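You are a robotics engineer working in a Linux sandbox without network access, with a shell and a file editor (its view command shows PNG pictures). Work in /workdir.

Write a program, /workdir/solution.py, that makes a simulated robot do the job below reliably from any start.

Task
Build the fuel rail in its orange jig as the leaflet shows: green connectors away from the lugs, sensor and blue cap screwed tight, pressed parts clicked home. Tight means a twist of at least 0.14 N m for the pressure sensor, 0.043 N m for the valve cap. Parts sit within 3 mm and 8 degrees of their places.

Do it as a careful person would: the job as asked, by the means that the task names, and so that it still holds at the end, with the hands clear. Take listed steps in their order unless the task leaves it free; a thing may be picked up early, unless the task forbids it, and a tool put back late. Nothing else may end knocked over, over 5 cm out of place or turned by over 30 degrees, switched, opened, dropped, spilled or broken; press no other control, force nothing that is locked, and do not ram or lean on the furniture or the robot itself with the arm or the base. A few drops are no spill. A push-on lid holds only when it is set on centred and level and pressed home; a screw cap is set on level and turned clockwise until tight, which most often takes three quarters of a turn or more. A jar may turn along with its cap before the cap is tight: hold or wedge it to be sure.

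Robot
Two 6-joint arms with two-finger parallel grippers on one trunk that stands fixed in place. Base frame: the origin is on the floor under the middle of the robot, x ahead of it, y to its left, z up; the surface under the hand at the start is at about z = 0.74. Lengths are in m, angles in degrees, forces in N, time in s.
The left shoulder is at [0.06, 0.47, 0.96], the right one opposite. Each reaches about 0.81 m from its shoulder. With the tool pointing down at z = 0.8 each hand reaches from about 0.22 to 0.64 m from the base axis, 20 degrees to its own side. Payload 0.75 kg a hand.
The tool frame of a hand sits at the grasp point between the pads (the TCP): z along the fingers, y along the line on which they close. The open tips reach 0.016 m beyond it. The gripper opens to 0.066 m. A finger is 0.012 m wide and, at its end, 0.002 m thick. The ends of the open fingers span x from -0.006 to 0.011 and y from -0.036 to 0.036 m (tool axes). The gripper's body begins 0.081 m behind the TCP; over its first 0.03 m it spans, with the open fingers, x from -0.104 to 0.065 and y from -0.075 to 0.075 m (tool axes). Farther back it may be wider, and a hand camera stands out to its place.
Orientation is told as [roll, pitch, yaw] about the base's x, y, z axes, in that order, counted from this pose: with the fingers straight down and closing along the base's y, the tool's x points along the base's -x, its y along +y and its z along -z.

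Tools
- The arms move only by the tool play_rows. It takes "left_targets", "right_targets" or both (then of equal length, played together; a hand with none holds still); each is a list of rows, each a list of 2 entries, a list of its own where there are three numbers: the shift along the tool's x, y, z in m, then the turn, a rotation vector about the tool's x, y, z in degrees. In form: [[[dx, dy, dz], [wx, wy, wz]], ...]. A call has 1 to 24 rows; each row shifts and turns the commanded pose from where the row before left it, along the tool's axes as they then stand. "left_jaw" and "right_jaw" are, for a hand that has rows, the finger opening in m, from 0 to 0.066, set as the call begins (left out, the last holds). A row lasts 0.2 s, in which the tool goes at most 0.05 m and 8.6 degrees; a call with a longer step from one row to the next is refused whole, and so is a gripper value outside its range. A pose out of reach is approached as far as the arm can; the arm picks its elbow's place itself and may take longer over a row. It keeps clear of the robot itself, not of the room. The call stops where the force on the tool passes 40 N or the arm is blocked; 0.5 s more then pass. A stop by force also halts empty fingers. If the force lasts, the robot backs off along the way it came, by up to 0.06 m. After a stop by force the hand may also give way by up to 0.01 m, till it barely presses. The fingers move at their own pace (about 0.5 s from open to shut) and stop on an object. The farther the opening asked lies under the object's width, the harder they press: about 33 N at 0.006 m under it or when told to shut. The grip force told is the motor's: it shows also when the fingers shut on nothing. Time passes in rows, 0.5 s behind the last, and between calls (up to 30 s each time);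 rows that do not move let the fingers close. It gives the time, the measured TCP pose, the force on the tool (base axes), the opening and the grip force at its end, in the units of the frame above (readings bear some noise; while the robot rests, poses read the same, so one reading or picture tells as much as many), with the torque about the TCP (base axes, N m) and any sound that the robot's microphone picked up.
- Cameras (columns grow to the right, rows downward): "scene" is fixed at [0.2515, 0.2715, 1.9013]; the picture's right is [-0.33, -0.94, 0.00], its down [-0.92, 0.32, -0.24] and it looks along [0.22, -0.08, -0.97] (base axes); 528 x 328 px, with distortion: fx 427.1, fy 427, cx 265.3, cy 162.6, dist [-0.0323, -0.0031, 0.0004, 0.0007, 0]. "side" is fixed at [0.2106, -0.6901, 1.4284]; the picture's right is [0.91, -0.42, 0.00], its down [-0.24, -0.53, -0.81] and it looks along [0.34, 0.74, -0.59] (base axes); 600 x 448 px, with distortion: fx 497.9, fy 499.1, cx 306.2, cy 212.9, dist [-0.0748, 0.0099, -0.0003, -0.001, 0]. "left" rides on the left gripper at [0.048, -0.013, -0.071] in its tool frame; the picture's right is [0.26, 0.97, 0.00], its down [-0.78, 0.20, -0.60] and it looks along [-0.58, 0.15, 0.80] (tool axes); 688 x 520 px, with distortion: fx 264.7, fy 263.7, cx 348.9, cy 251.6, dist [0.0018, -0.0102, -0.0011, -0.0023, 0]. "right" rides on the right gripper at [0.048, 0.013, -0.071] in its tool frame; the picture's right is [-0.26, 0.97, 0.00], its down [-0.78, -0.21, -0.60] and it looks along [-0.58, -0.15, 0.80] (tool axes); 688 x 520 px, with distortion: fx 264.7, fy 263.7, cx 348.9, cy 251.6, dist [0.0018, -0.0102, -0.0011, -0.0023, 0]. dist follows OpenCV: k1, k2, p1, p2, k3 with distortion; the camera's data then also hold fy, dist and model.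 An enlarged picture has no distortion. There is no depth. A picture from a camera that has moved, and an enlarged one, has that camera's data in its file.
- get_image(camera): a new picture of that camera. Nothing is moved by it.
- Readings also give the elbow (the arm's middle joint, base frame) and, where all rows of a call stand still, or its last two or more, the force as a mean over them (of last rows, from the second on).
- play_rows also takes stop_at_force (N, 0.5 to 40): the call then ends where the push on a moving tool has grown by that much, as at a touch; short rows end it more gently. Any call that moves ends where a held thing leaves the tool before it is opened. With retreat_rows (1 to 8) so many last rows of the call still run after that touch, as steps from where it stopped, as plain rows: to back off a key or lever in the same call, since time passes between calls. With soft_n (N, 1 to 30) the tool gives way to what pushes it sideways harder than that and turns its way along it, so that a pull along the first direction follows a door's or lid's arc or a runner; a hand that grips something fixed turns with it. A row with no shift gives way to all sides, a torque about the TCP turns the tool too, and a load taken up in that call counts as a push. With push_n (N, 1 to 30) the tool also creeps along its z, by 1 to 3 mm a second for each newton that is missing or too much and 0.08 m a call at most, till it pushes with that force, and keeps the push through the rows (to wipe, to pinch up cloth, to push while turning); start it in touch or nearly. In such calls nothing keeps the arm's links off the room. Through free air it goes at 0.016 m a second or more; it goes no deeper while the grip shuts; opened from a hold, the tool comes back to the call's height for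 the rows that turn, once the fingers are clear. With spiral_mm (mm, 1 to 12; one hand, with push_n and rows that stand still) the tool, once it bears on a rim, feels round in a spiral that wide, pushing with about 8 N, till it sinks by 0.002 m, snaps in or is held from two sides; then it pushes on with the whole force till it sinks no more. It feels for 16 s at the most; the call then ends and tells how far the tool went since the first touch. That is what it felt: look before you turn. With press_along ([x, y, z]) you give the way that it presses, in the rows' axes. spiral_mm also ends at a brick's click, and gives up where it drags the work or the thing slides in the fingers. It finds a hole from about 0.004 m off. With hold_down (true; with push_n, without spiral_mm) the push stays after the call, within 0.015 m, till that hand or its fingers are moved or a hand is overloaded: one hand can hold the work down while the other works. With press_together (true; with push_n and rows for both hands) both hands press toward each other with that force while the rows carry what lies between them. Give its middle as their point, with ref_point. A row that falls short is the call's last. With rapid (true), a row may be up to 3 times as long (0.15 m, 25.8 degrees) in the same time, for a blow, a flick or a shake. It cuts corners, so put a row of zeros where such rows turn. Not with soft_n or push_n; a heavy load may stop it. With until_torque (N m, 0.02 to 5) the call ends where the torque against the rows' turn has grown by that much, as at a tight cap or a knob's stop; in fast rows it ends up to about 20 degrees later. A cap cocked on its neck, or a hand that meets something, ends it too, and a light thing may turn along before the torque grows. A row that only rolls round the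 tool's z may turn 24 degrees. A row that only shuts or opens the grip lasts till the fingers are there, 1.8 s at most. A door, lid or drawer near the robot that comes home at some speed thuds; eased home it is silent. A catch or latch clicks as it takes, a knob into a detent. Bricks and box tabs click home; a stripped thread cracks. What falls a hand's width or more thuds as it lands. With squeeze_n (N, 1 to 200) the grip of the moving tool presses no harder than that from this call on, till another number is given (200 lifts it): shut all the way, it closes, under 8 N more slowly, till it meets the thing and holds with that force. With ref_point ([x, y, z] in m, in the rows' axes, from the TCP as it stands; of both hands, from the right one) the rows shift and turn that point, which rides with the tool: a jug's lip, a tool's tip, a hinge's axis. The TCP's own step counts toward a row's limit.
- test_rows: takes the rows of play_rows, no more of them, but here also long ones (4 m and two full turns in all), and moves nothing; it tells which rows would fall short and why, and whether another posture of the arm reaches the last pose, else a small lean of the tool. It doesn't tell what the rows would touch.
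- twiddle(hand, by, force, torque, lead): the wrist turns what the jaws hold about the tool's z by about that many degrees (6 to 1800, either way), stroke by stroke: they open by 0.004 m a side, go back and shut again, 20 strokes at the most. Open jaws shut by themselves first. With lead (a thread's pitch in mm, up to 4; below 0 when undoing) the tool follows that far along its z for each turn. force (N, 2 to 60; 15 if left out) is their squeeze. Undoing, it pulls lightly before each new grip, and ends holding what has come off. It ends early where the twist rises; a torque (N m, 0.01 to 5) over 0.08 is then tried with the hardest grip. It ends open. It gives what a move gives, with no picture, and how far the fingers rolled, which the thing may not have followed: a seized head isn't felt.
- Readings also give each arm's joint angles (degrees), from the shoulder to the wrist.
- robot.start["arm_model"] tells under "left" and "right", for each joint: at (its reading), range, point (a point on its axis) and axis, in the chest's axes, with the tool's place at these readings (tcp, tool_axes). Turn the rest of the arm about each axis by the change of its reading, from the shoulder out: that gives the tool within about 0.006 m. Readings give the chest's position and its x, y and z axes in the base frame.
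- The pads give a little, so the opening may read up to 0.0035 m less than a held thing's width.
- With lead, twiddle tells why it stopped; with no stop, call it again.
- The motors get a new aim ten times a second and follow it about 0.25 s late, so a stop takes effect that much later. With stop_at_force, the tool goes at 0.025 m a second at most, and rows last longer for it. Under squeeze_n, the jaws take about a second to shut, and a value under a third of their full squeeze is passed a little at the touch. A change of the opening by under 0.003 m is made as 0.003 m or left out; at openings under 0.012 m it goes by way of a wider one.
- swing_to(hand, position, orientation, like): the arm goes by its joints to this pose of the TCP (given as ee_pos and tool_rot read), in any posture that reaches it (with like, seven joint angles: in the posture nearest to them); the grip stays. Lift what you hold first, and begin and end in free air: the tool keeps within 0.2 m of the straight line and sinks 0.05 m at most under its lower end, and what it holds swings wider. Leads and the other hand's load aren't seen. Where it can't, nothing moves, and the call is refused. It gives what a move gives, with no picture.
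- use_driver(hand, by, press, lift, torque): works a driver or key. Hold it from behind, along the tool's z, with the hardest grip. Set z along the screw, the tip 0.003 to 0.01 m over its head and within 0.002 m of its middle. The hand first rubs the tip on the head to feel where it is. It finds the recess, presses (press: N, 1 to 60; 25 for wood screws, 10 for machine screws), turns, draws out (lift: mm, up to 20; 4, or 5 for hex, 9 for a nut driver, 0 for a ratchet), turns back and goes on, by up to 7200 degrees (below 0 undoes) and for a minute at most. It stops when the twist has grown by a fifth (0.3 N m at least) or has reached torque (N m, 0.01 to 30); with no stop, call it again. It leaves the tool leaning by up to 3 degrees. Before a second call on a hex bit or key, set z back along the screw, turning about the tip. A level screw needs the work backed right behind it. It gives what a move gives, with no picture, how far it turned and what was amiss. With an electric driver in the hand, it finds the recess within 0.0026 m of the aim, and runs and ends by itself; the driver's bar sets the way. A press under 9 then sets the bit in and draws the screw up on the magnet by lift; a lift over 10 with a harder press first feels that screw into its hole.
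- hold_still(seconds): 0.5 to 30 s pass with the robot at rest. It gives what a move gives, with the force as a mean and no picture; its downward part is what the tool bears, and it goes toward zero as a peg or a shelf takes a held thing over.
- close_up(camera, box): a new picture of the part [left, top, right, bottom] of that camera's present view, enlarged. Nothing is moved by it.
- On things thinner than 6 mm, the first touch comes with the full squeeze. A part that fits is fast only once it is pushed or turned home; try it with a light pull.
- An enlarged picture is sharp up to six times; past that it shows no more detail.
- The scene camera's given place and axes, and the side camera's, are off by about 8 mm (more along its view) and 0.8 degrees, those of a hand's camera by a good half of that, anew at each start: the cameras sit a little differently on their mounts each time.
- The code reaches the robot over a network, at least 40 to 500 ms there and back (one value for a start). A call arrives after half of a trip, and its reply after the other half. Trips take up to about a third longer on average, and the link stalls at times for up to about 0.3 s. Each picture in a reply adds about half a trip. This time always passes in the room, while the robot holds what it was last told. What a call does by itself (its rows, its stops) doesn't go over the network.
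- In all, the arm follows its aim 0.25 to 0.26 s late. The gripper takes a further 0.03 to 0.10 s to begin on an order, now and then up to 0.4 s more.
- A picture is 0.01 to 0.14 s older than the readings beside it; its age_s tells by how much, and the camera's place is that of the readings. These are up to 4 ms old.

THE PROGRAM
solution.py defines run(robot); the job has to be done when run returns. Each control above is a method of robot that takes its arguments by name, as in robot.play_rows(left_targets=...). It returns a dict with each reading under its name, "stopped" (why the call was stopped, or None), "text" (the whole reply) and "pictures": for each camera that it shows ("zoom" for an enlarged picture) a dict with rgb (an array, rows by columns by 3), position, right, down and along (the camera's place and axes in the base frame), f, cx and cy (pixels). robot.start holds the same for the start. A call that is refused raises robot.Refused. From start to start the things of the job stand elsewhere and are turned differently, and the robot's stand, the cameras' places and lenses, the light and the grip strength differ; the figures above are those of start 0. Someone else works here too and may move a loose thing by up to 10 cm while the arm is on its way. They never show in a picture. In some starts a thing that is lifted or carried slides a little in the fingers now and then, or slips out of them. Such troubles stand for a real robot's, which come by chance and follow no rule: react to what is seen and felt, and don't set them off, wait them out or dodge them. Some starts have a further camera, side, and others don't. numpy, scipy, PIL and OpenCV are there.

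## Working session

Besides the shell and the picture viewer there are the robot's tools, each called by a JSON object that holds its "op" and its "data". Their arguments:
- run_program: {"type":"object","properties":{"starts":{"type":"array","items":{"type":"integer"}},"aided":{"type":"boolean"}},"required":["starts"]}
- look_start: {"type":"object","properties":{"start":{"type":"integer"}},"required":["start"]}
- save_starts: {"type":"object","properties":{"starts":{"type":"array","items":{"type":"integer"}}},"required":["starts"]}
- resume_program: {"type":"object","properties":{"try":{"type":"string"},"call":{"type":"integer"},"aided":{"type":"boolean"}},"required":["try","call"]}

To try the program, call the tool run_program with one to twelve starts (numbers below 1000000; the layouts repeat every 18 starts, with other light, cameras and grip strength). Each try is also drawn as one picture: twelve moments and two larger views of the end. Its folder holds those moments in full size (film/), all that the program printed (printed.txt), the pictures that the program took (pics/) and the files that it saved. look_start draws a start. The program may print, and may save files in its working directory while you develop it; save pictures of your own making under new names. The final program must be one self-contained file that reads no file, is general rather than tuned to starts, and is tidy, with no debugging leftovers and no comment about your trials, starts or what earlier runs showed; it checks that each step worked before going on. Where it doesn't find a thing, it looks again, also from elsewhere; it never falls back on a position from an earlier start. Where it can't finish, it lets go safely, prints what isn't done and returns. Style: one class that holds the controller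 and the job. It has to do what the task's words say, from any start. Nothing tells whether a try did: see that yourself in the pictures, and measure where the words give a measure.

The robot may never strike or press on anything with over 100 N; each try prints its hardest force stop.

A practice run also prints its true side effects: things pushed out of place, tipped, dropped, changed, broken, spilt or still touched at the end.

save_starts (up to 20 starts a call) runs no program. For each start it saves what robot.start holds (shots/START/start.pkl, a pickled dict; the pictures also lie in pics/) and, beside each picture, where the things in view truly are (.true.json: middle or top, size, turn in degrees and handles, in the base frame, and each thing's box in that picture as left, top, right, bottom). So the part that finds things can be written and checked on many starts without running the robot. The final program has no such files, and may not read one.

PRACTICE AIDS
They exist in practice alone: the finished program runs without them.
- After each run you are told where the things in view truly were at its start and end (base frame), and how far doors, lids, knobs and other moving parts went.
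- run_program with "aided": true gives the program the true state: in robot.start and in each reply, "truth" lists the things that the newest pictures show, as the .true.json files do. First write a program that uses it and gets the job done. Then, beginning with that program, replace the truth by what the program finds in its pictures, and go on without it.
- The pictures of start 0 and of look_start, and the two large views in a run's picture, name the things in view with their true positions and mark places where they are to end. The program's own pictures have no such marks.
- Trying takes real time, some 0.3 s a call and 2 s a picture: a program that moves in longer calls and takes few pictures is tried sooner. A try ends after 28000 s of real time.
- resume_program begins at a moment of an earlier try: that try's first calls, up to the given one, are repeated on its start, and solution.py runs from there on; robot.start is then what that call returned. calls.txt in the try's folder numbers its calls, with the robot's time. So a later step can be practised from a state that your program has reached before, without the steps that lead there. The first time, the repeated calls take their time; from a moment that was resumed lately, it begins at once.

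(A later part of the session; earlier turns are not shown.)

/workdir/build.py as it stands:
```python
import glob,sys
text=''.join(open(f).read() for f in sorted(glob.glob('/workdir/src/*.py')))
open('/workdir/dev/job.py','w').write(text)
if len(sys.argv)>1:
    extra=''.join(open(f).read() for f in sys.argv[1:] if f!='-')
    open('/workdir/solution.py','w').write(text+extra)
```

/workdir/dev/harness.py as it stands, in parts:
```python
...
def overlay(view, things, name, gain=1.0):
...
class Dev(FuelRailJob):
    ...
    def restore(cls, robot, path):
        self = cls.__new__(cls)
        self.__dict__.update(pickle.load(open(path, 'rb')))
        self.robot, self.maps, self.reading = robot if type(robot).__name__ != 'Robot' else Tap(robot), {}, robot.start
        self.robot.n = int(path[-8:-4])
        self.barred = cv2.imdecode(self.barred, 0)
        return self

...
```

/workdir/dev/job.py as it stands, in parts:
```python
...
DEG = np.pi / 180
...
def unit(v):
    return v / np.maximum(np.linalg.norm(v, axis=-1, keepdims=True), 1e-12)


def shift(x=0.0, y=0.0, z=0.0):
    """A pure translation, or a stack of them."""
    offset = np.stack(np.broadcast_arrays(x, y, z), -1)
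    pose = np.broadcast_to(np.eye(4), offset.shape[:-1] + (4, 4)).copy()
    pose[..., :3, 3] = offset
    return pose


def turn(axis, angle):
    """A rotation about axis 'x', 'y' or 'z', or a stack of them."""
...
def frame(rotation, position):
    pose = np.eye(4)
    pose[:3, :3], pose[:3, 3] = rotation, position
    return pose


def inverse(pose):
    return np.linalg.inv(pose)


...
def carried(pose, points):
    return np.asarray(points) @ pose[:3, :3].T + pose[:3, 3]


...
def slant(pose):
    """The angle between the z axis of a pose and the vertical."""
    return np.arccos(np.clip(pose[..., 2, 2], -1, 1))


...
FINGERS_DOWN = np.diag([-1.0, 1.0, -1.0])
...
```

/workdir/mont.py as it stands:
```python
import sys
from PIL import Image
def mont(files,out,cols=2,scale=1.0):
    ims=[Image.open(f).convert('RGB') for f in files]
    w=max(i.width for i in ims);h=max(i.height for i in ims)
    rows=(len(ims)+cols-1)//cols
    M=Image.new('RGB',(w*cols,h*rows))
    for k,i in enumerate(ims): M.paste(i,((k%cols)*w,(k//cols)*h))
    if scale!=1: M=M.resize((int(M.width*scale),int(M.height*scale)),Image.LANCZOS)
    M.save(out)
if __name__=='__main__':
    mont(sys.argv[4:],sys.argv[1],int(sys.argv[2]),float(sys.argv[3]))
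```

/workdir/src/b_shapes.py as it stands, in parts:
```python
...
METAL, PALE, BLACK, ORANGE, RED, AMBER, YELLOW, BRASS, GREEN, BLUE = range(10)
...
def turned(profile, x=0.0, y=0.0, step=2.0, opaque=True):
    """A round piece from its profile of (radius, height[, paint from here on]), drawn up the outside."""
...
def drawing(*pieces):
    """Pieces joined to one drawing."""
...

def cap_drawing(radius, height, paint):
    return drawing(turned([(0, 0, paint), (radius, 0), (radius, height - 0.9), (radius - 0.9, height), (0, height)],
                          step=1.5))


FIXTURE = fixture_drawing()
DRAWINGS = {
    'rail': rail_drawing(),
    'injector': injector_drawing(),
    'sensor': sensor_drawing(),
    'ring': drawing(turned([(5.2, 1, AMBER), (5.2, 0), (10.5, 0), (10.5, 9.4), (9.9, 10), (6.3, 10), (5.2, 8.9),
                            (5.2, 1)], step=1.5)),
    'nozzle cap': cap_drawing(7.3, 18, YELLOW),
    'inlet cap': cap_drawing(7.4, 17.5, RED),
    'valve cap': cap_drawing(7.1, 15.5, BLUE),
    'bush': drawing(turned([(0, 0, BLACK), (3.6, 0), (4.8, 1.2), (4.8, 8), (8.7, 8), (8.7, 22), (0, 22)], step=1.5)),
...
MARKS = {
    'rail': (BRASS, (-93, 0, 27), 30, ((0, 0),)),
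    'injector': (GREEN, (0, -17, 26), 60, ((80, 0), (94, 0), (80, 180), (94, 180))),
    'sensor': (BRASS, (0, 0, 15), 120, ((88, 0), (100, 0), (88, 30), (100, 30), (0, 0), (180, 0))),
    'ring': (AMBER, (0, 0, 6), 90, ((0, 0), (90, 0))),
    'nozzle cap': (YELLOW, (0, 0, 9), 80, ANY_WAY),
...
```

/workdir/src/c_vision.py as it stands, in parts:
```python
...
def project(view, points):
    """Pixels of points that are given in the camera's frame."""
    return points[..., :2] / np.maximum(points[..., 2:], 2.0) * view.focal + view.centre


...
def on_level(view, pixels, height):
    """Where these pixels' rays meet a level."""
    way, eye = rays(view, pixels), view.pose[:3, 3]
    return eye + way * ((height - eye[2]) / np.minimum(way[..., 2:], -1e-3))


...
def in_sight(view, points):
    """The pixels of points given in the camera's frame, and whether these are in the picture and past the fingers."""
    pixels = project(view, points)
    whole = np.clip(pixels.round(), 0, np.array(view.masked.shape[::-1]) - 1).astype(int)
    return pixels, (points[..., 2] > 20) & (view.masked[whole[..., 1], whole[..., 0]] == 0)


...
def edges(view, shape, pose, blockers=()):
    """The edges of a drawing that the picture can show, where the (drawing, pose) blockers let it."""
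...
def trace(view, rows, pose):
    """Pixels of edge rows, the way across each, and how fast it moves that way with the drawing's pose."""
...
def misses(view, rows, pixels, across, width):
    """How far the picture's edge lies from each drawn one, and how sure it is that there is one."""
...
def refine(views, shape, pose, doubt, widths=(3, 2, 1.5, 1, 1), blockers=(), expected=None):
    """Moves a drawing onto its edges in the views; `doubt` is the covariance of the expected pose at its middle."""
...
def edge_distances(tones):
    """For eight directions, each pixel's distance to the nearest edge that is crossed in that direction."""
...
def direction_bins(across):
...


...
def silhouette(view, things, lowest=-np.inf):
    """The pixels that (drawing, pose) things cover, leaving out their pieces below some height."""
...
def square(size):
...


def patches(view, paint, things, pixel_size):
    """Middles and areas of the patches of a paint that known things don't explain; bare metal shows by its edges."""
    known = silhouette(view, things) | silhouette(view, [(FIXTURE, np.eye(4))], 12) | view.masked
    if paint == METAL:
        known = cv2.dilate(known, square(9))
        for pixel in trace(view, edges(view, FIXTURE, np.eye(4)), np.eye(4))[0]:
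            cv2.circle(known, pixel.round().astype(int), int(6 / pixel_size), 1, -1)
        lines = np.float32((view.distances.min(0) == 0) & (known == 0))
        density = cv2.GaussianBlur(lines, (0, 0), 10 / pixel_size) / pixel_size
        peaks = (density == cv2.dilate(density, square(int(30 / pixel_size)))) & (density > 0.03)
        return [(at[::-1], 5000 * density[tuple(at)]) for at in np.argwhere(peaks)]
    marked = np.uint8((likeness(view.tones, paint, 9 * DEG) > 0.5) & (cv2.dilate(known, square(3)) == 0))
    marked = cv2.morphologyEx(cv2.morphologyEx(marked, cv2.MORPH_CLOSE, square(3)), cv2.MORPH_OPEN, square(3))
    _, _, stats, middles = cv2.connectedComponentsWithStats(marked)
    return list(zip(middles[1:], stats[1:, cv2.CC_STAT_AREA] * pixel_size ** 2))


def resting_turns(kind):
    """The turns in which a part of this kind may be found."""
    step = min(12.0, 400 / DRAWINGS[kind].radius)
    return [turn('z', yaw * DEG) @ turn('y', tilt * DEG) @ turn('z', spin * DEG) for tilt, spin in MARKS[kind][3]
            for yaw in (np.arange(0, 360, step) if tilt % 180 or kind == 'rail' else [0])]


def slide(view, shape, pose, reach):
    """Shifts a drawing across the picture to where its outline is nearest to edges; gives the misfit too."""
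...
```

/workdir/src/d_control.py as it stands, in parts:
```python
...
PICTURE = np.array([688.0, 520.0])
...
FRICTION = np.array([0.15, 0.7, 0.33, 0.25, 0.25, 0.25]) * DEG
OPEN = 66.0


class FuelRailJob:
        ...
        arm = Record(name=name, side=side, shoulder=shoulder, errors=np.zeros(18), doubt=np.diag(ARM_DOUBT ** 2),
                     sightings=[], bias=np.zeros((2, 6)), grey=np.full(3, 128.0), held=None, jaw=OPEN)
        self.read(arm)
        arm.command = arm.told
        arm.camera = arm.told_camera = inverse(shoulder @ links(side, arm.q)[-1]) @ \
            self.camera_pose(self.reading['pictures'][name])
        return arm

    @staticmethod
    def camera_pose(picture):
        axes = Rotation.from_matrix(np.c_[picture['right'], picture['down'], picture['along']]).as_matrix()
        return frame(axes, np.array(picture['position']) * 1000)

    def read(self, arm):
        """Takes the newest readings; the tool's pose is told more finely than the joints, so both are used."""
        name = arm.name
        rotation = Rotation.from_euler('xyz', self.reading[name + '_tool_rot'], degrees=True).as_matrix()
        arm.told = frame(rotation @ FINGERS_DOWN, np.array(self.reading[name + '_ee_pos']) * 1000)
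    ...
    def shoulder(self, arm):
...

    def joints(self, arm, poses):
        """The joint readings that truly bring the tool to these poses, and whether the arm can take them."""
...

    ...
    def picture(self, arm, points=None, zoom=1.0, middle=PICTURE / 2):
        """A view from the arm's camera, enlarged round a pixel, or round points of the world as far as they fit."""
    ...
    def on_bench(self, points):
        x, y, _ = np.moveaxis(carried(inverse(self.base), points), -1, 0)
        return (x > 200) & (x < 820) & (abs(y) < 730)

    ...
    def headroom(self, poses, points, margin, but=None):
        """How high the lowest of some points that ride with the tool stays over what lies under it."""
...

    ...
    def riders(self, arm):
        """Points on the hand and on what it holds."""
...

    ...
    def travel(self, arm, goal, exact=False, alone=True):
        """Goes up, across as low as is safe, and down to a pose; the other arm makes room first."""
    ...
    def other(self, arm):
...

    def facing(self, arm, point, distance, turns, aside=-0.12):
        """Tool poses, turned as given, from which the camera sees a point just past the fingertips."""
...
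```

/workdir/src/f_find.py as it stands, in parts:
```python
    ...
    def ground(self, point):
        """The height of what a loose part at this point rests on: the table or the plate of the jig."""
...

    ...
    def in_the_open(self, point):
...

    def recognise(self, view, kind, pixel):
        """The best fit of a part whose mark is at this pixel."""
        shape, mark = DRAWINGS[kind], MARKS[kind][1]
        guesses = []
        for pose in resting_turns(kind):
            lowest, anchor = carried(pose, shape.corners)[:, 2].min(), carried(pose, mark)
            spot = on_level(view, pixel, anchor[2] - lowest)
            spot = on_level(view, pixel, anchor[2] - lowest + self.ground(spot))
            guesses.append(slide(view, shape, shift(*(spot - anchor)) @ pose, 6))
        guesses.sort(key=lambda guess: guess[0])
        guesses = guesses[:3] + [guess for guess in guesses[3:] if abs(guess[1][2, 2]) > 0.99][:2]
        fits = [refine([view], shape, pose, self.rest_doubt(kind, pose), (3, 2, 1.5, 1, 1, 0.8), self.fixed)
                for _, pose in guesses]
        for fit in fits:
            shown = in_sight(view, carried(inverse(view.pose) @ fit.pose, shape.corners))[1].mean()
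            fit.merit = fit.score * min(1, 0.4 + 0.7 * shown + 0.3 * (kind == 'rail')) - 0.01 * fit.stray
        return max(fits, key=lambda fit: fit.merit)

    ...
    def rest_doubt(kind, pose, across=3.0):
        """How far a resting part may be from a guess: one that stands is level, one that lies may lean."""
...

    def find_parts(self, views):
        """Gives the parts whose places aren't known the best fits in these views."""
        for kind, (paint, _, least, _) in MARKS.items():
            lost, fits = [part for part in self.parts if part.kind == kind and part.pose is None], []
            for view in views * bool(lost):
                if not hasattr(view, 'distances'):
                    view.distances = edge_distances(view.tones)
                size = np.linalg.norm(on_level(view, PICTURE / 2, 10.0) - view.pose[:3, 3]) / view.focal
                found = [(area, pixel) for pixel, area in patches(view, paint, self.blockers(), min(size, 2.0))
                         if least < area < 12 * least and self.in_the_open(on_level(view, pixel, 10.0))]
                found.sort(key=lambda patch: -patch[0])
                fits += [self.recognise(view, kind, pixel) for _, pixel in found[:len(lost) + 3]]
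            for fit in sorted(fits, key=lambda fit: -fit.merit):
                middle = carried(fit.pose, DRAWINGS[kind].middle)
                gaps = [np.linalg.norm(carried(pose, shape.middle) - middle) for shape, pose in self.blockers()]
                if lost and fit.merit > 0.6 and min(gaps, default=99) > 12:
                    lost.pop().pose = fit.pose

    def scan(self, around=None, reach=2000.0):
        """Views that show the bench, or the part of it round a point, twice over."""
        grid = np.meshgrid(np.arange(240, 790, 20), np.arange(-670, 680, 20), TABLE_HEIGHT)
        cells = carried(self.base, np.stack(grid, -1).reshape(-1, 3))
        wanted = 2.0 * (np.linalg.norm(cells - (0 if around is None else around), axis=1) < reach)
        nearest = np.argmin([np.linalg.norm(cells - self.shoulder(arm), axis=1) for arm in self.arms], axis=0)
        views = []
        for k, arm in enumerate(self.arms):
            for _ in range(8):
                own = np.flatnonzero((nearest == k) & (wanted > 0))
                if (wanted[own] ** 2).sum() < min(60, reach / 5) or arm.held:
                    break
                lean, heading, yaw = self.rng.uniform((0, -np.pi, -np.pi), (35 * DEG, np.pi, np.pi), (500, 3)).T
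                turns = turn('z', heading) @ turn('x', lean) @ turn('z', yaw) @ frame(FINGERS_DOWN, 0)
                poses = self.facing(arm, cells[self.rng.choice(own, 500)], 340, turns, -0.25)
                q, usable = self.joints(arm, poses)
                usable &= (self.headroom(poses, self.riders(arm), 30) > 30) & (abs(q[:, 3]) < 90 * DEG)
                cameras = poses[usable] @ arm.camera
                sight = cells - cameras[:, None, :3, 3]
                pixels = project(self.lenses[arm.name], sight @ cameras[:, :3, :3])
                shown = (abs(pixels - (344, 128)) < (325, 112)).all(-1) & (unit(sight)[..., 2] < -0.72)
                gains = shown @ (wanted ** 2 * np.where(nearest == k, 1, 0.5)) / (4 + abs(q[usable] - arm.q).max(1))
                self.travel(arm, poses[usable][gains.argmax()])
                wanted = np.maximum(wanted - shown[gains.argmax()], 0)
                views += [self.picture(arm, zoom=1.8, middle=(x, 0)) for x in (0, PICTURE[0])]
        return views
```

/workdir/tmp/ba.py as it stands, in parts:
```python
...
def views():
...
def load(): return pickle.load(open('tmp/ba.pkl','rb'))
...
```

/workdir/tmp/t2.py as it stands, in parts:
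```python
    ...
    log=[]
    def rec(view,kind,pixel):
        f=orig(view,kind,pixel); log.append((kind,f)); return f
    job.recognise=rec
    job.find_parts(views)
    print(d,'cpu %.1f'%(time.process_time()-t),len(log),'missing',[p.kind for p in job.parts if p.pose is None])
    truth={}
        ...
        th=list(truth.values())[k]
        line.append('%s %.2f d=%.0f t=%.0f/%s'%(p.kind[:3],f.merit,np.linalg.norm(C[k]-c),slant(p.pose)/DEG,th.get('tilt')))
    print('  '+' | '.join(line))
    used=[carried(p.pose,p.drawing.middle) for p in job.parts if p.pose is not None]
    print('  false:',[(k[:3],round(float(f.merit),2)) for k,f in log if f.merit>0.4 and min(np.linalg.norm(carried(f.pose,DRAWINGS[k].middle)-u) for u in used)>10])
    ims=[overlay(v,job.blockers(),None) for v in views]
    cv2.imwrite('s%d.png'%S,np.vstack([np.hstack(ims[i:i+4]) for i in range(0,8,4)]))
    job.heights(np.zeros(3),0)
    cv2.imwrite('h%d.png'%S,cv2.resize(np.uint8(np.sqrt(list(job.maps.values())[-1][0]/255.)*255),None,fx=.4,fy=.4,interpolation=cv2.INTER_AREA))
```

```bash
cd /workdir && python3 - <<'EOF'
s=open('src/b_shapes.py').read()
old=s[s.index("def cap_drawing"):s.index("FIXTURE = fixture")]
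new='''def cap_drawing(radius, height, bore, paint):
    return drawing(turned([(bore, 3, paint), (bore, 0), (radius, 0), (radius, height - 0.9), (radius - 0.9, height),
                           (0, height)], step=1.5))


'''
s=s.replace(old,new).replace("cap_drawing(7.3, 18, YELLOW)","cap_drawing(7.3, 18, 5.2, YELLOW)").replace("cap_drawing(7.4, 17.5, RED)","cap_drawing(7.4, 17.5, 5.0, RED)").replace("cap_drawing(7.1, 15.5, BLUE)","cap_drawing(7.1, 15.5, 4.6, BLUE)")
open('src/b_shapes.py','w').write(s)

s=open('src/c_vision.py').read()
s+='''

def agreement(views, shape, pose, blockers):
    """The share of a drawing's outline that the views bear out, and how many whole views of it they amount to."""
    shares, weights = [0.0], [1e-6]
    for view in views:
        rows = edges(view, shape, pose, blockers)
        rows = rows[rows[:, 12] != rows[:, 13]]
        if len(rows) > 10:
            pixels, across, _ = trace(view, rows, pose)
            column, row = pixels.round().astype(int).T
            near = np.clip(2.5 - view.distances[direction_bins(across), row, column], 0, 1)
            shares.append((misses(view, rows, pixels, across, 1.0)[1] * (0.3 + 0.7 * near)).mean())
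            weights.append(showing(view, shape, pose))
    return np.average(shares, weights=weights), sum(weights)


def showing(view, shape, pose):
    """How much of a drawing is in a view."""
    return in_sight(view, carried(inverse(view.pose) @ pose, shape.corners))[1].mean()
'''
open('src/c_vision.py','w').write(s)

s=open('src/f_find.py').read()
old=s[s.index("    def recognise"):s.index("    @staticmethod\n    def rest_doubt")]
new='''    def recognise(self, kind, view, pixel, views):
        """The best fit, in all the views, of a part whose mark is at this pixel of one of them."""
        shape, mark = DRAWINGS[kind], MARKS[kind][1]
        guesses = []
        for pose in resting_turns(kind):
            lowest, anchor = carried(pose, shape.corners)[:, 2].min(), carried(pose, mark)
            spot = on_level(view, pixel, anchor[2] - lowest)
            spot = on_level(view, pixel, anchor[2] - lowest + self.ground(spot))
            guesses.append(slide(view, shape, shift(*(spot - anchor)) @ pose, 6))
        guesses = [pose for misfit, pose in sorted(guesses, key=lambda guess: guess[0]) if misfit < 0.75]
        guesses = guesses[:3] + [pose for pose in guesses[3:] if abs(pose[2, 2]) > 0.99 and kind != 'rail']
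        best, blockers = Record(merit=0.0), self.fixed + self.blockers()
        for guess in guesses:
            doubt = self.rest_doubt(kind, guess)
            pose = refine([view], shape, guess, doubt, (3, 2, 1.5), self.fixed).pose
            others = [other for other in views if showing(other, shape, pose) > 0.2]
            fit = refine(others, shape, pose, doubt, (4, 3, 2, 1.5, 1, 1), self.fixed, guess)
            share, count = agreement(others, shape, fit.pose, blockers)
            fit.merit = share * min(1, 0.55 + 0.3 * count) - 0.01 * fit.stray
            best = max(best, fit, key=lambda option: option.merit)
        return best

'''
s=s.replace(old,new)
old=s[s.index("    def find_parts"):s.index("    def scan")]
new='''    def find_parts(self, views):
        """Gives the parts whose places aren't known the best fits in these views."""
        for view in views:
            view.distances = edge_distances(view.tones)
        for kind, (paint, mark, least, _) in MARKS.items():
            lost = [part for part in self.parts if part.kind == kind and part.pose is None]
            candidates, fits = [], []
            for view in views * bool(lost):
                size = min(np.linalg.norm(on_level(view, PICTURE / 2, 10.0) - view.pose[:3, 3]) / view.focal, 2.0)
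                for pixel, area in patches(view, paint, self.blockers(), size):
                    spot = on_level(view, pixel, 12.0)
                    if least < area < 12 * least and self.in_the_open(spot):
                        candidates.append(Record(view=view, pixel=pixel, spot=spot, area=min(area / least, 3)))
            for candidate in candidates:
                candidate.votes = sum(other.area for other in candidates
                                      if np.linalg.norm(other.spot - candidate.spot) < 15)
            for candidate in sorted(candidates, key=lambda option: -option.votes - option.area):
                marks = [carried(fit.pose, mark) for fit in fits if fit.merit > SURE]
                if len(fits) < 12 + 3 * len(lost) and len(marks) < len(lost) and all(
                        np.linalg.norm(np.cross(point - candidate.spot, unit(point - candidate.view.pose[:3, 3]))) > 10
                        for point in marks):
                    fits.append(self.recognise(kind, candidate.view, candidate.pixel, views))
            for fit in sorted(fits, key=lambda option: -option.merit):
                if lost and fit.merit > LIKELY:
                    middle = carried(fit.pose, DRAWINGS[kind].middle)
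                    if all(np.linalg.norm(carried(pose, shape.middle) - middle) > 8 for shape, pose in self.blockers()):
                        lost.pop().pose = fit.pose

'''
s=s.replace(old,new)
open('src/f_find.py','w').write(s)
s=open('src/d_control.py').read()
s=s.replace("OPEN = 66.0\n","OPEN = 66.0\nLIKELY, SURE = 0.38, 0.5\n").replace("(abs(y) < 730)","(abs(y) < 690)")
open('src/d_control.py','w').write(s)
s=open('tmp/t2.py').read()
s=s.replace("def rec(view,kind,pixel):","def rec(kind,*a):").replace("f=orig(view,kind,pixel); log.append((kind,f)); return f","f=orig(kind,*a); log.extend([(kind,f)]*hasattr(f,'pose')); return f")
s=s.replace("f.merit>0.4","f.merit>0.25")
s=s.replace("    ims=[overlay(v,job.blockers(),None) for v in views]\n    cv2.imwrite('s%d.png'%S,np.vstack([np.hstack(ims[i:i+4]) for i in range(0,8,4)]))\n","""    tiles=[]
    for p in job.parts:
        if p.pose is None: continue
        vs=sorted(views,key=lambda v:-showing(v,p.drawing,p.pose))[:2]
        for v in vs:
            c=project(v,carried(inverse(v.pose)@p.pose,p.drawing.middle))
            tiles.append(cv2.getRectSubPix(overlay(v,[(p.drawing,p.pose)],None),(120,120),tuple(map(float,c))))
    tiles+=[tiles[0]*0]*(42-len(tiles))
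    cv2.imwrite('s%d.png'%S,np.vstack([np.hstack(tiles[i:i+14]) for i in range(0,42,14)]))
    pickle.dump([(p.kind,p.pose) for p in job.parts],open('parts%d.pkl'%S,'wb'))
""")
s=s.replace("' d=%.0f t=%.0f/%s'","' t=%.0f/%s'").replace("'%s %.2f d=%.0f t=%.0f/%s'%(p.kind[:3],f.merit,np.linalg.norm(C[k]-c),slant(p.pose)/DEG,th.get('tilt'))","'%s %.2f t=%.0f/%s'%(p.kind[:3],f.merit,slant(p.pose)/DEG,th.get('tilt') if np.linalg.norm(C[k]-c)<30 else '?')")
open('tmp/t2.py','w').write(s)
EOF
python3 build.py; (python3 tmp/t2.py 013_start0 013_start1 013_start2 > tmp/o1.txt 2>&1 &  python3 tmp/t2.py 013_start7 013_start9 013_start13 > tmp/o2.txt 2>&1; wait); cat tmp/o1.txt tmp/o2.txt
```

```text
013_start0 cpu 17.3 33 missing ['injector']
  rai 0.69 t=0/0 | inj 0.63 t=91/90 | inj 0.63 t=90/90 | inj 0.66 t=89/90 | sen 0.66 t=98/98 | rin 0.75 t=0/0 | rin 0.75 t=0/0 | rin 0.75 t=0/0 | rin 0.81 t=0/0 | noz 0.72 t=0/0 | noz 0.82 t=0/0 | noz 0.83 t=0/0 | noz 0.83 t=0/0 | inl 0.84 t=0/? | val 0.84 t=0/? | bus 0.79 t=90/90 | bus 0.79 t=90/? | dam 0.70 t=0/0
  false: [('bus', 0.28), ('dam', 0.32), ('dam', 0.26), ('dam', 0.37), ('dam', 0.28), ('dam', 0.34), ('dam', 0.36)]
013_start1 cpu 17.0 34 missing ['damper']
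  rai 0.64 t=0/0 | inj 0.55 t=83/90 | inj 0.63 t=90/90 | inj 0.65 t=91/90 | inj 0.65 t=72/72 | sen 0.64 t=81/83 | rin 0.73 t=0/0 | rin 0.76 t=0/0 | rin 0.77 t=0/0 | rin 0.80 t=0/0 | noz 0.77 t=0/0 | noz 0.81 t=0/0 | noz 0.83 t=0/0 | noz 0.83 t=0/0 | inl 0.84 t=0/? | val 0.84 t=0/? | bus 0.79 t=89/90 | bus 0.80 t=91/?
  false: [('rin', 0.26), ('rin', 0.25), ('bus', 0.26), ('dam', 0.3), ('dam', 0.28), ('dam', 0.34), ('dam', 0.27)]
013_start2 cpu 32.6 55 missing ['bush', 'damper']
  rai 0.72 t=0/0 | inj 0.56 t=89/90 | inj 0.56 t=90/90 | inj 0.57 t=82/90 | inj 0.62 t=89/90 | sen 0.64 t=114/112 | rin 0.75 t=0/0 | rin 0.77 t=0/0 | rin 0.78 t=0/0 | rin 0.79 t=0/0 | noz 0.82 t=0/0 | noz 0.83 t=0/0 | noz 0.83 t=0/0 | noz 0.85 t=0/0 | inl 0.82 t=0/? | val 0.75 t=0/? | bus 0.76 t=90/?
  false: [('bus', 0.31), ('bus', 0.31), ('bus', 0.26), ('bus', 0.29), ('dam', 0.25), ('dam', 0.25)]
013_start7 cpu 21.8 42 missing ['damper']
  rai 0.69 t=0/0 | inj 0.57 t=85/90 | inj 0.61 t=91/90 | inj 0.65 t=90/90 | inj 0.66 t=91/90 | sen 0.62 t=99/98 | rin 0.77 t=0/0 | rin 0.79 t=0/0 | rin 0.79 t=0/0 | rin 0.82 t=0/0 | noz 0.81 t=0/0 | noz 0.82 t=0/0 | noz 0.83 t=0/0 | noz 0.84 t=0/0 | inl 0.83 t=0/? | val 0.84 t=0/? | bus 0.56 t=91/90 | bus 0.77 t=90/?
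  false: [('bus', 0.38), ('bus', 0.25), ('bus', 0.39), ('bus', 0.38), ('bus', 0.44), ('bus', 0.31), ('dam', 0.26)]
013_start9 cpu 21.9 44 missing ['damper']
  rai 0.74 t=0/0 | inj 0.57 t=87/90 | inj 0.65 t=90/90 | inj 0.66 t=90/90 | inj 0.66 t=90/90 | sen 0.64 t=100/98 | rin 0.77 t=0/0 | rin 0.78 t=0/? | rin 0.78 t=0/0 | rin 0.79 t=0/? | noz 0.80 t=0/0 | noz 0.81 t=0/0 | noz 0.83 t=0/0 | noz 0.85 t=0/0 | inl 0.84 t=0/? | val 0.84 t=0/? | bus 0.64 t=87/? | bus 0.80 t=90/?
  false: [('bus', 0.35), ('bus', 0.38), ('bus', 0.38), ('bus', 0.34), ('bus', 0.28), ('bus', 0.27), ('dam', 0.28), ('dam', 0.35), ('dam', 0.31), ('dam', 0.37), ('dam', 0.35), ('dam', 0.3), ('dam', 0.25)]
013_start13 cpu 25.1 48 missing ['damper']
  rai 0.71 t=0/0 | inj 0.54 t=96/101 | inj 0.64 t=90/90 | inj 0.65 t=90/90 | inj 0.67 t=91/90 | sen 0.65 t=100/98 | rin 0.64 t=0/0 | rin 0.78 t=0/0 | rin 0.79 t=0/0 | rin 0.79 t=0/0 | noz 0.81 t=0/0 | noz 0.82 t=0/0 | noz 0.82 t=0/0 | noz 0.84 t=0/0 | inl 0.84 t=0/? | val 0.84 t=0/? | bus 0.49 t=0/98 | bus 0.77 t=90/?
  false: [('bus', 0.28), ('bus', 0.26), ('bus', 0.28), ('bus', 0.27), ('bus', 0.25), ('bus', 0.26), ('bus', 0.3), ('bus', 0.29), ('bus', 0.26), ('bus', 0.29), ('dam', 0.32), ('dam', 0.29), ('dam', 0.29), ('dam', 0.33)]
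```

```bash
cd /workdir && python3 - <<'EOF'
s=open('src/f_find.py').read()
old=s[s.index("    def recognise"):s.index("        for guess in guesses:")]
new='''    def guesses(self, kind, view, pixel):
        """The least misfit, and the likeliest poses, of a resting part whose mark is at this pixel."""
        shape, mark = DRAWINGS[kind], MARKS[kind][1]
        slid = []
        for pose in resting_turns(kind):
            lowest, anchor = carried(pose, shape.corners)[:, 2].min(), carried(pose, mark)
            spot = on_level(view, pixel, anchor[2] - lowest)
            spot = on_level(view, pixel, anchor[2] - lowest + self.ground(spot))
            slid.append(slide(view, shape, shift(*(spot - anchor)) @ pose, 6))
        misfits, poses = zip(*sorted(slid, key=lambda guess: guess[0]))
        standing = [pose for pose in poses[3:] if abs(pose[2, 2]) > 0.99 and kind != 'rail']
        return misfits[0] + 0.4 * (1 - showing(view, shape, poses[0])), list(poses[:3]) + standing

    def recognise(self, kind, view, guesses, views):
        """The best fit, in all the views, that grows from guesses made in one of them."""
        shape, best, blockers = DRAWINGS[kind], Record(merit=0.0), self.fixed + self.blockers()
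'''
s=s.replace(old,new)
old=s[s.index("                    if least < area"):s.index("            for fit in sorted(fits")]
new='''                    if least < area < 12 * least and self.in_the_open(spot):
                        candidates.append(Record(view=view, pixel=pixel, spot=spot, area=area))
            candidates.sort(key=lambda candidate: -min(candidate.area, 3 * least) * self.rng.uniform(1, 1.1))
            screened = []
            for candidate in candidates:
                near = [other.misfit for other in screened if np.linalg.norm(other.spot - candidate.spot) < 15]
                if len(near) < 3 and min(near, default=1) > 0.3:
                    candidate.misfit, candidate.guesses = self.guesses(kind, candidate.view, candidate.pixel)
                    screened.append(candidate)
            for candidate in sorted(screened, key=lambda option: option.misfit)[:8 + 3 * len(lost)]:
                marks = [carried(fit.pose, mark) for fit in fits if fit.merit > SURE]
                if len(marks) < len(lost) and candidate.misfit < 0.8 and all(
                        np.linalg.norm(np.cross(point - candidate.spot, unit(point - candidate.view.pose[:3, 3]))) > 10
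                        for point in marks):
                    fits.append(self.recognise(kind, candidate.view, candidate.guesses, views))
'''
s=s.replace(old,new)
open('src/f_find.py','w').write(s)
s=open('src/c_vision.py').read()
s=s.replace("step = min(12.0, 400 / DRAWINGS[kind].radius)","step = min(30.0, 500 / DRAWINGS[kind].radius)")
open('src/c_vision.py','w').write(s)
s=open('src/d_control.py').read()
s=s.replace("LIKELY, SURE = 0.38, 0.5","LIKELY, SURE = 0.45, 0.55")
open('src/d_control.py','w').write(s)
s=open('tmp/t2.py').read()
s=s.replace("    job.find_parts(views)\n","""    og=job.guesses; gl=[]
    def gs(kind,v,px):
        r=og(kind,v,px); gl.append((kind,r[0],on_level(v,px,12.))); return r
    job.guesses=gs
    job.find_parts(views)
    for k in ('injector','bush','damper'): print('   ',k,sum(g[0]==k for g in gl),[(round(float(g[1]),2),g[2][:2].astype(int).tolist()) for g in sorted(gl,key=lambda g:g[1]) if g[0]==k][:6])
""")
s=s.replace("print('  '+' | '.join(line))","print('  '+' | '.join(l for l in line if l[:3] in ('inj','bus','dam','sen')))")
open('tmp/t2.py','w').write(s)
EOF
python3 build.py; (python3 tmp/t2.py 013_start0 013_start1 013_start2 > tmp/o1.txt 2>&1 &  python3 tmp/t2.py 013_start7 013_start9 013_start13 > tmp/o2.txt 2>&1; wait); cat tmp/o1.txt tmp/o2.txt
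```

```text
    injector 10 [(0.31, [-21, -74]), (0.32, [-375, 91]), (0.33, [51, -23]), (0.37, [-373, 89]), (0.39, [47, -20]), (0.4, [-21, -74])]
    bush 71 [(0.12, [392, 109]), (0.29, [363, 39]), (0.4, [-178, 144]), (0.44, [305, 173]), (0.47, [203, 143]), (0.49, [-531, -74])]
    damper 437 [(0.44, [-79, -305]), (0.48, [-151, -301]), (0.51, [-50, -300]), (0.55, [-202, -305]), (0.55, [-53, -113]), (0.55, [-51, 86])]
013_start0 cpu 28.5 29 missing ['injector', 'damper']
  inj 0.63 t=91/90 | inj 0.64 t=91/90 | inj 0.66 t=89/90 | sen 0.64 t=98/98 | bus 0.79 t=90/? | bus 0.79 t=90/90
  false: [('dam', 0.29), ('dam', 0.31), ('dam', 0.3), ('dam', 0.31), ('dam', 0.32)]
    injector 11 [(0.38, [-447, 122]), (0.39, [-320, 157]), (0.41, [-252, 158]), (0.43, [-506, -48]), (0.46, [-507, -48]), (0.47, [-450, 122])]
    bush 99 [(0.15, [241, -77]), (0.38, [-186, 4]), (0.39, [5, -36]), (0.43, [222, 86]), (0.45, [-383, -21]), (0.46, [-325, 117])]
    damper 391 [(0.41, [-19, -118]), (0.49, [-35, -117]), (0.5, [-514, -56]), (0.51, [446, 327]), (0.51, [461, 329]), (0.55, [534, 338])]
013_start1 cpu 29.4 21 missing []
  inj 0.59 t=89/90 | inj 0.63 t=90/90 | inj 0.65 t=90/90 | inj 0.66 t=72/72 | sen 0.64 t=81/83 | bus 0.78 t=90/90 | bus 0.79 t=91/? | dam 0.66 t=0/0
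  false: [('bus', 0.34)]
    injector 12 [(0.33, [-251, -138]), (0.37, [35, 16]), (0.38, [-251, -139]), (0.4, [-489, 14]), (0.42, [-108, 61]), (0.43, [30, 15])]
    bush 90 [(0.25, [339, 60]), (0.25, [-53, 8]), (0.28, [-335, 96]), (0.31, [-523, 19]), (0.34, [-52, 7]), (0.39, [-438, 124])]
    damper 431 [(0.4, [319, 250]), (0.41, [15, -255]), (0.43, [11, -259]), (0.45, [522, -263]), (0.47, [363, -255]), (0.49, [-492, 340])]
013_start2 cpu 34.2 36 missing ['damper']
  inj 0.55 t=79/90 | inj 0.56 t=91/90 | inj 0.56 t=91/90 | inj 0.62 t=89/90 | sen 0.64 t=113/112 | bus 0.76 t=90/? | bus 0.76 t=92/90
  false: [('dam', 0.39), ('dam', 0.26), ('dam', 0.29), ('dam', 0.38), ('dam', 0.29), ('dam', 0.29), ('dam', 0.32), ('dam', 0.38), ('dam', 0.31), ('dam', 0.31), ('dam', 0.26)]
    injector 9 [(0.26, [-378, 1]), (0.3, [-400, 215]), (0.36, [-381, 86]), (0.36, [-381, 86]), (0.4, [-328, 214]), (0.5, [-379, 87])]
    bush 115 [(0.15, [248, 231]), (0.23, [-219, 321]), (0.3, [234, 50]), (0.34, [-229, -3]), (0.38, [-352, 120]), (0.39, [243, 232])]
    damper 493 [(0.32, [98, -72]), (0.51, [451, 44]), (0.51, [78, -75]), (0.52, [76, -73]), (0.52, [-193, -21]), (0.53, [461, 334])]
013_start7 cpu 39.2 20 missing []
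  inj 0.61 t=91/90 | inj 0.61 t=93/90 | inj 0.64 t=90/90 | inj 0.66 t=91/90 | sen 0.61 t=99/98 | bus 0.56 t=91/90 | bus 0.76 t=90/? | dam 0.71 t=180/180
  false: []
    injector 10 [(0.25, [-64, -27]), (0.35, [-381, 222]), (0.39, [-349, -218]), (0.44, [-382, 220]), (0.44, [-382, 220]), (0.45, [-348, -218])]
    bush 73 [(0.23, [298, 197]), (0.33, [399, 116]), (0.36, [392, 117]), (0.36, [404, 117]), (0.4, [186, 0]), (0.4, [714, -113])]
    damper 432 [(0.35, [242, 101]), (0.51, [-62, -7]), (0.55, [129, -7]), (0.56, [155, -31]), (0.57, [-66, -13]), (0.58, [266, -51])]
013_start9 cpu 25.4 19 missing []
  inj 0.60 t=87/90 | inj 0.65 t=90/90 | inj 0.67 t=90/90 | inj 0.68 t=90/90 | sen 0.63 t=100/98 | bus 0.78 t=91/? | bus 0.79 t=91/90 | dam 0.70 t=89/90
  false: []
    injector 11 [(0.26, [-352, -4]), (0.32, [-394, -145]), (0.33, [-105, -59]), (0.34, [-484, -85]), (0.42, [-488, -86]), (0.42, [-397, -145])]
    bush 128 [(0.24, [326, -2]), (0.33, [340, 109]), (0.33, [339, 105]), (0.41, [265, -86]), (0.42, [404, 120]), (0.43, [-174, 24])]
    damper 471 [(0.46, [428, 52]), (0.47, [428, 48]), (0.5, [453, 327]), (0.53, [-494, -77]), (0.55, [434, 52]), (0.55, [451, 330])]
013_start13 cpu 36.2 30 missing ['damper']
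  inj 0.56 t=100/101 | inj 0.62 t=87/90 | inj 0.64 t=90/90 | inj 0.67 t=91/90 | sen 0.64 t=99/98 | bus 0.73 t=89/90 | bus 0.75 t=90/?
  false: [('dam', 0.28), ('dam', 0.28), ('dam', 0.37), ('dam', 0.28), ('dam', 0.35), ('dam', 0.4), ('dam', 0.33), ('dam', 0.32), ('dam', 0.41)]
```

```bash
cd /workdir && python3 - <<'EOF'
s=open('src/f_find.py').read()
old=s[s.index("    def find_parts"):s.index("    def scan")]
new='''    def candidates(self, kind, views):
        """The patches in the views that may be a part of this kind, the best first."""
        paint, _, least, _ = MARKS[kind]
        found, screened = [], []
        for view in views:
            size = min(np.linalg.norm(on_level(view, PICTURE / 2, 10.0) - view.pose[:3, 3]) / view.focal, 2.0)
            found += [Record(view=view, pixel=pixel, spot=on_level(view, pixel, 12.0), size=min(area / least, 4))
                      for pixel, area in patches(view, paint, self.blockers(), size) if least < area < 12 * least]
        for patch in sorted(found, key=lambda option: -option.size * self.rng.uniform(1, 1.1)):
            near = [other.misfit for other in screened if np.linalg.norm(other.spot - patch.spot) < 15]
            if len(near) < 3 and min(near, default=1) > 0.3 and len(screened) < 100 and self.in_the_open(patch.spot):
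                patch.misfit, patch.guesses = self.guesses(kind, patch.view, patch.pixel)
                screened.append(patch)
        return sorted([patch for patch in screened if patch.misfit < 0.8], key=lambda option: option.misfit)

    def find_parts(self, views):
        """Gives the parts whose places aren't known the best fits in these views."""
        def take(fit, least):
            if lost and fit.merit > least:
                middle = carried(fit.pose, DRAWINGS[kind].middle)
                if all(np.linalg.norm(carried(pose, shape.middle) - middle) > 8 for shape, pose in self.blockers()):
                    lost.pop().pose = fit.pose

        for view in views:
            view.distances = edge_distances(view.tones)
        for kind in MARKS:
            lost, fits = [part for part in self.parts if part.kind == kind and part.pose is None], []
            for patch in self.candidates(kind, views) if lost else []:
                column, row = np.int32(patch.pixel)
                if lost and len(fits) < 16 and not silhouette(patch.view, self.blockers())[row, column]:
                    fits.append(self.recognise(kind, patch.view, patch.guesses, views))
                    take(fits[-1], SURE)
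            for doubtful in sorted(fits, key=lambda option: -option.merit):
                take(doubtful, LIKELY)

'''
s=s.replace(old,new)
open('src/f_find.py','w').write(s)
s=open('src/c_vision.py').read()
old=s[s.index("        lines = np.float32((view.distances.min(0)"):s.index("    marked = np.uint8((likeness")]
new='''        lines, doubled = np.float32((view.distances == 0) & (known == 0)), np.arange(8) * np.pi / 4
        weights = np.float32([np.ones(8), np.cos(doubled), np.sin(doubled)])
        total, cos, sin = [cv2.GaussianBlur(layer, (0, 0), 11 / pixel_size) for layer in np.tensordot(weights, lines, 1)]
        rounded = (total - np.hypot(cos, sin)) / pixel_size
        peaks = (rounded == cv2.dilate(rounded, square(int(30 / pixel_size)))) & (rounded > 0.03)
        return [(at[::-1], 2000 * rounded[tuple(at)]) for at in np.argwhere(peaks)]
'''
s=s.replace(old,new)
open('src/c_vision.py','w').write(s)
s=open('tmp/t2.py').read()
s=s.replace("    job.find_parts(views)\n","""    oc=job.candidates
    def cs(kind,vs):
        r=oc(kind,vs)
        if kind=='damper':
            tiles=[cv2.putText(cv2.getRectSubPix(overlay(c.view,[],None),(120,120),tuple(map(float,c.pixel))),'%.2f %.1f'%(c.misfit,c.size),(2,12),0,.45,(0,255,255)) for c in r[:14]]
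            cv2.imwrite('d%d.png'%S,np.hstack(tiles))
        return r
    job.candidates=cs
    job.find_parts(views)
""").replace("for k in ('injector','bush','damper')","for k in ('damper',)")
open('tmp/t2.py','w').write(s)
EOF
python3 build.py; (python3 tmp/t2.py 013_start0 013_start1 013_start2 > tmp/o1.txt 2>&1 &  python3 tmp/t2.py 013_start7 013_start9 013_start13 > tmp/o2.txt 2>&1; wait); cat tmp/o1.txt tmp/o2.txt; python3 mont.py tmp/a.png 1 1 tmp/d{0,1,2,7,9,13}.png
```

```text
    damper 90 [(0.31, [-29, 73]), (0.31, [-33, 78]), (0.45, [-48, 82]), (0.48, [-70, -112]), (0.49, [-83, -105]), (0.52, [-86, -102])]
013_start0 cpu 19.2 19 missing ['injector']
  inj 0.66 t=89/90 | inj 0.63 t=91/90 | inj 0.64 t=91/90 | sen 0.64 t=98/98 | bus 0.79 t=90/? | bus 0.79 t=90/90 | dam 0.74 t=0/0
  false: []
    damper 81 [(0.37, [-21, -126]), (0.44, [531, 338]), (0.49, [443, 332]), (0.49, [459, 334]), (0.51, [508, 332]), (0.52, [-34, -117])]
013_start1 cpu 23.3 21 missing []
  inj 0.59 t=89/90 | inj 0.64 t=72/72 | inj 0.65 t=90/90 | inj 0.63 t=90/90 | sen 0.64 t=81/83 | bus 0.78 t=90/90 | bus 0.79 t=91/? | dam 0.66 t=0/0
  false: [('bus', 0.34)]
    damper 100 [(0.4, [324, 244]), (0.44, [341, 250]), (0.47, [443, 329]), (0.49, [-496, 347]), (0.5, [342, 253]), (0.5, [355, -271])]
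013_start2 cpu 28.2 31 missing []
  inj 0.55 t=79/90 | inj 0.56 t=91/90 | inj 0.56 t=91/90 | inj 0.62 t=89/90 | sen 0.64 t=114/112 | bus 0.76 t=92/90 | bus 0.76 t=90/? | dam 0.65 t=90/90
  false: []
    damper 100 [(0.24, [86, -81]), (0.37, [86, -76]), (0.46, [518, 335]), (0.52, [-445, 330]), (0.53, [-223, 321]), (0.53, [204, 231])]
013_start7 cpu 29.5 20 missing []
  inj 0.64 t=90/90 | inj 0.66 t=91/90 | inj 0.61 t=93/90 | inj 0.61 t=91/90 | sen 0.61 t=101/98 | bus 0.76 t=90/? | bus 0.56 t=91/90 | dam 0.71 t=180/180
  false: []
    damper 67 [(0.48, [238, 104]), (0.49, [246, 88]), (0.49, [247, 88]), (0.51, [249, 106]), (0.58, [264, -48]), (0.58, [-271, -45])]
013_start9 cpu 23.4 34 missing []
  inj 0.65 t=90/90 | inj 0.68 t=90/90 | inj 0.60 t=87/90 | inj 0.67 t=90/90 | sen 0.63 t=100/98 | bus 0.78 t=91/? | bus 0.79 t=91/90 | dam 0.51 t=95/90
  false: [('dam', 0.5), ('dam', 0.26), ('dam', 0.37), ('dam', 0.41), ('dam', 0.45), ('dam', 0.41), ('dam', 0.36), ('dam', 0.43), ('dam', 0.34)]
    damper 100 [(0.22, [443, 42]), (0.52, [525, 333]), (0.55, [-275, -47]), (0.57, [335, 113]), (0.57, [-532, 332]), (0.58, [333, 113])]
013_start13 cpu 29.9 34 missing []
  inj 0.67 t=91/90 | inj 0.56 t=100/101 | inj 0.62 t=87/90 | inj 0.64 t=90/90 | sen 0.65 t=100/98 | bus 0.50 t=86/90 | bus 0.73 t=89/90 | dam 0.75 t=0/0
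  false: [('bus', 0.39), ('bus', 0.49), ('bus', 0.27), ('bus', 0.28), ('bus', 0.45), ('bus', 0.26), ('bus', 0.27)]
```

View /workdir/tmp/a.png

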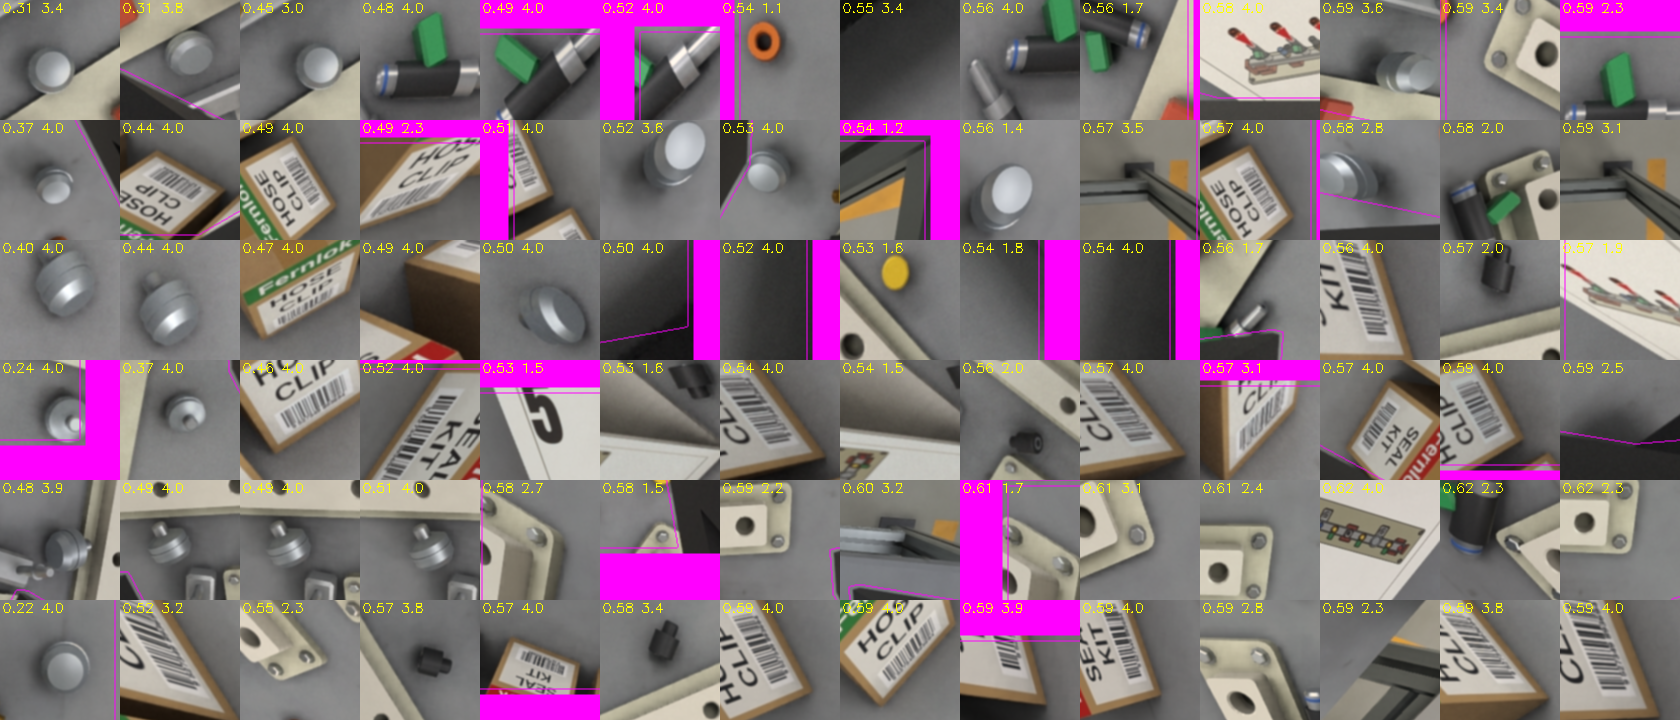

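```bash
cd /workdir && ls runs/013_start0/state* runs/013_start2/state*; tail -2 runs/013_start2/calls.txt; cat > dev/exp4.py <<'EOF'


def trial(robot):
    job = Dev.restore(robot, '/workdir/runs/013_start2/state0108.pkl')
    job.parts = [Record(kind=k, drawing=DRAWINGS[k], pose=p, in_hand=None) for k, p in pickle.load(open('/workdir/tmp/parts2.pkl', 'rb'))]
    out, done = [], []
    order = [p for p in job.parts if p.kind != 'rail']
    near = lambda p: int(np.argmin([np.linalg.norm(p.pose[:3, 3] - job.shoulder(a)) for a in job.arms]))
    order.sort(key=lambda p: np.linalg.norm(p.pose[:3, 3] - job.shoulder(job.arms[near(p)])))
    pick = []
    for p in order:
        if sum(q.kind == p.kind for q in pick) < (2 if p.kind == 'injector' else 1):
            pick.append(p)
    pick.sort(key=lambda p: -near(p))
    for p in pick:
        arm = job.arms[near(p)]
        c = carried(p.pose, p.drawing.middle)
        ways = []
        for n in range(6):
            lean, heading, yaw = job.rng.uniform((0, -np.pi, -np.pi), (50 * DEG, np.pi, np.pi), (1500, 3)).T
            turns = turn('z', heading) @ turn('x', lean) @ turn('z', yaw) @ frame(FINGERS_DOWN, 0)
            poses = job.facing(arm, c, 150, turns, -0.33)
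            q, ok = job.joints(arm, poses)
            ok &= (job.headroom(poses, job.riders(arm), 10) > 12) & (abs(q[:, 3]) < 80 * DEG)
            w = unit(c - (poses @ arm.camera)[:, :3, 3])
            gain = np.min([np.linalg.norm(w - u, axis=1) for u in ways], axis=0) if ways else -w[:, 2]
            k = np.argmax(np.where(ok, gain - 0.03 * abs(q - arm.q).max(1), -9))
            ways.append(w[k])
            job.travel(arm, poses[k])
            v = job.picture(arm, carried(p.pose, (p.drawing.corners - p.drawing.middle) * 1.5 + p.drawing.middle), 6)
            out.append((p.kind, p.pose, Record(**{**v.__dict__, 'arm': arm.name, 'tones': v.tones.astype(np.float16)})))
    pickle.dump(out, open('close.pkl', 'wb'))
EOF
python3 build.py dev/harness.py dev/exp4.py
```

```text
runs/013_start0/state0058.pkl
runs/013_start0/state0111.pkl
runs/013_start2/state0056.pkl
runs/013_start2/state0108.pkl
107 190.6 s close_up
108 190.9 s close_up
```

{"op": "resume_program", "data": {"try": "runs/013_start2", "call": 108}}

```text
start 2: the program ran to its end; ended at 528 s after 129 calls; force stops 2, the hardest at 40 N; side effects: none; picture: runs/014_start2/film.png
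truly, at the start (base frame, m): fuel rail middle [0.322, -0.128, 0.769], turned 83.0 degrees; cushion ring middle [0.51, 0.439, 0.745], turned 75.0 degrees; nozzle cap middle [0.483, 0.305, 0.749], turned 152.0 degrees; cushion ring middle [0.376, 0.104, 0.745], turned 160.0 degrees; nozzle cap middle [0.544, 0.284, 0.749], turned 179.0 degrees; cushion ring middle [0.568, 0.39, 0.745], turned 162.0 degrees; nozzle cap middle [0.396, 0.183, 0.749], turned 133.0 degrees; cushion ring middle [0.647, 0.279, 0.745], turned -80.0 degrees; nozzle cap middle [0.616, 0.357, 0.749], turned 0.0 degrees; fuel injector middle [0.477, -0.069, 0.756], turned -174.0 degrees; fuel injector middle [0.46, 0.432, 0.748], turned -29.0 degrees; fuel injector middle [0.32, 0.215, 0.748], turned -167.0 degrees; fuel injector middle [0.521, 0.069, 0.754], turned -6.0 degrees; pressure sensor middle [0.512, -0.226, 0.76], turned 141.0 degrees; pulse damper middle [0.707, -0.382, 0.756], turned 86.0 degrees; mounting bush middle [0.462, 0.002, 0.757], turned -146.0 degrees
truly, at the end (base frame, m): fuel rail middle [0.322, -0.128, 0.769], turned 83.0 degrees; cushion ring middle [0.51, 0.439, 0.745], turned 75.0 degrees; nozzle cap middle [0.483, 0.305, 0.749], turned 152.0 degrees; cushion ring middle [0.376, 0.104, 0.745], turned 160.0 degrees; nozzle cap middle [0.544, 0.284, 0.749], turned 179.0 degrees; cushion ring middle [0.568, 0.39, 0.745], turned 162.0 degrees; nozzle cap middle [0.396, 0.183, 0.749], turned 133.0 degrees; cushion ring middle [0.647, 0.279, 0.745], turned -80.0 degrees; nozzle cap middle [0.616, 0.357, 0.749], turned 0.0 degrees; fuel injector middle [0.477, -0.069, 0.756], turned -174.0 degrees; fuel injector middle [0.46, 0.432, 0.748], turned -29.0 degrees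; fuel injector middle [0.32, 0.215, 0.748], turned -167.0 degrees; fuel injector middle [0.521, 0.069, 0.754], turned -6.0 degrees; pressure sensor middle [0.512, -0.226, 0.76], turned 141.0 degrees; pulse damper middle [0.707, -0.382, 0.756], turned 86.0 degrees; mounting bush middle [0.462, 0.002, 0.757], turned -146.0 degrees
```

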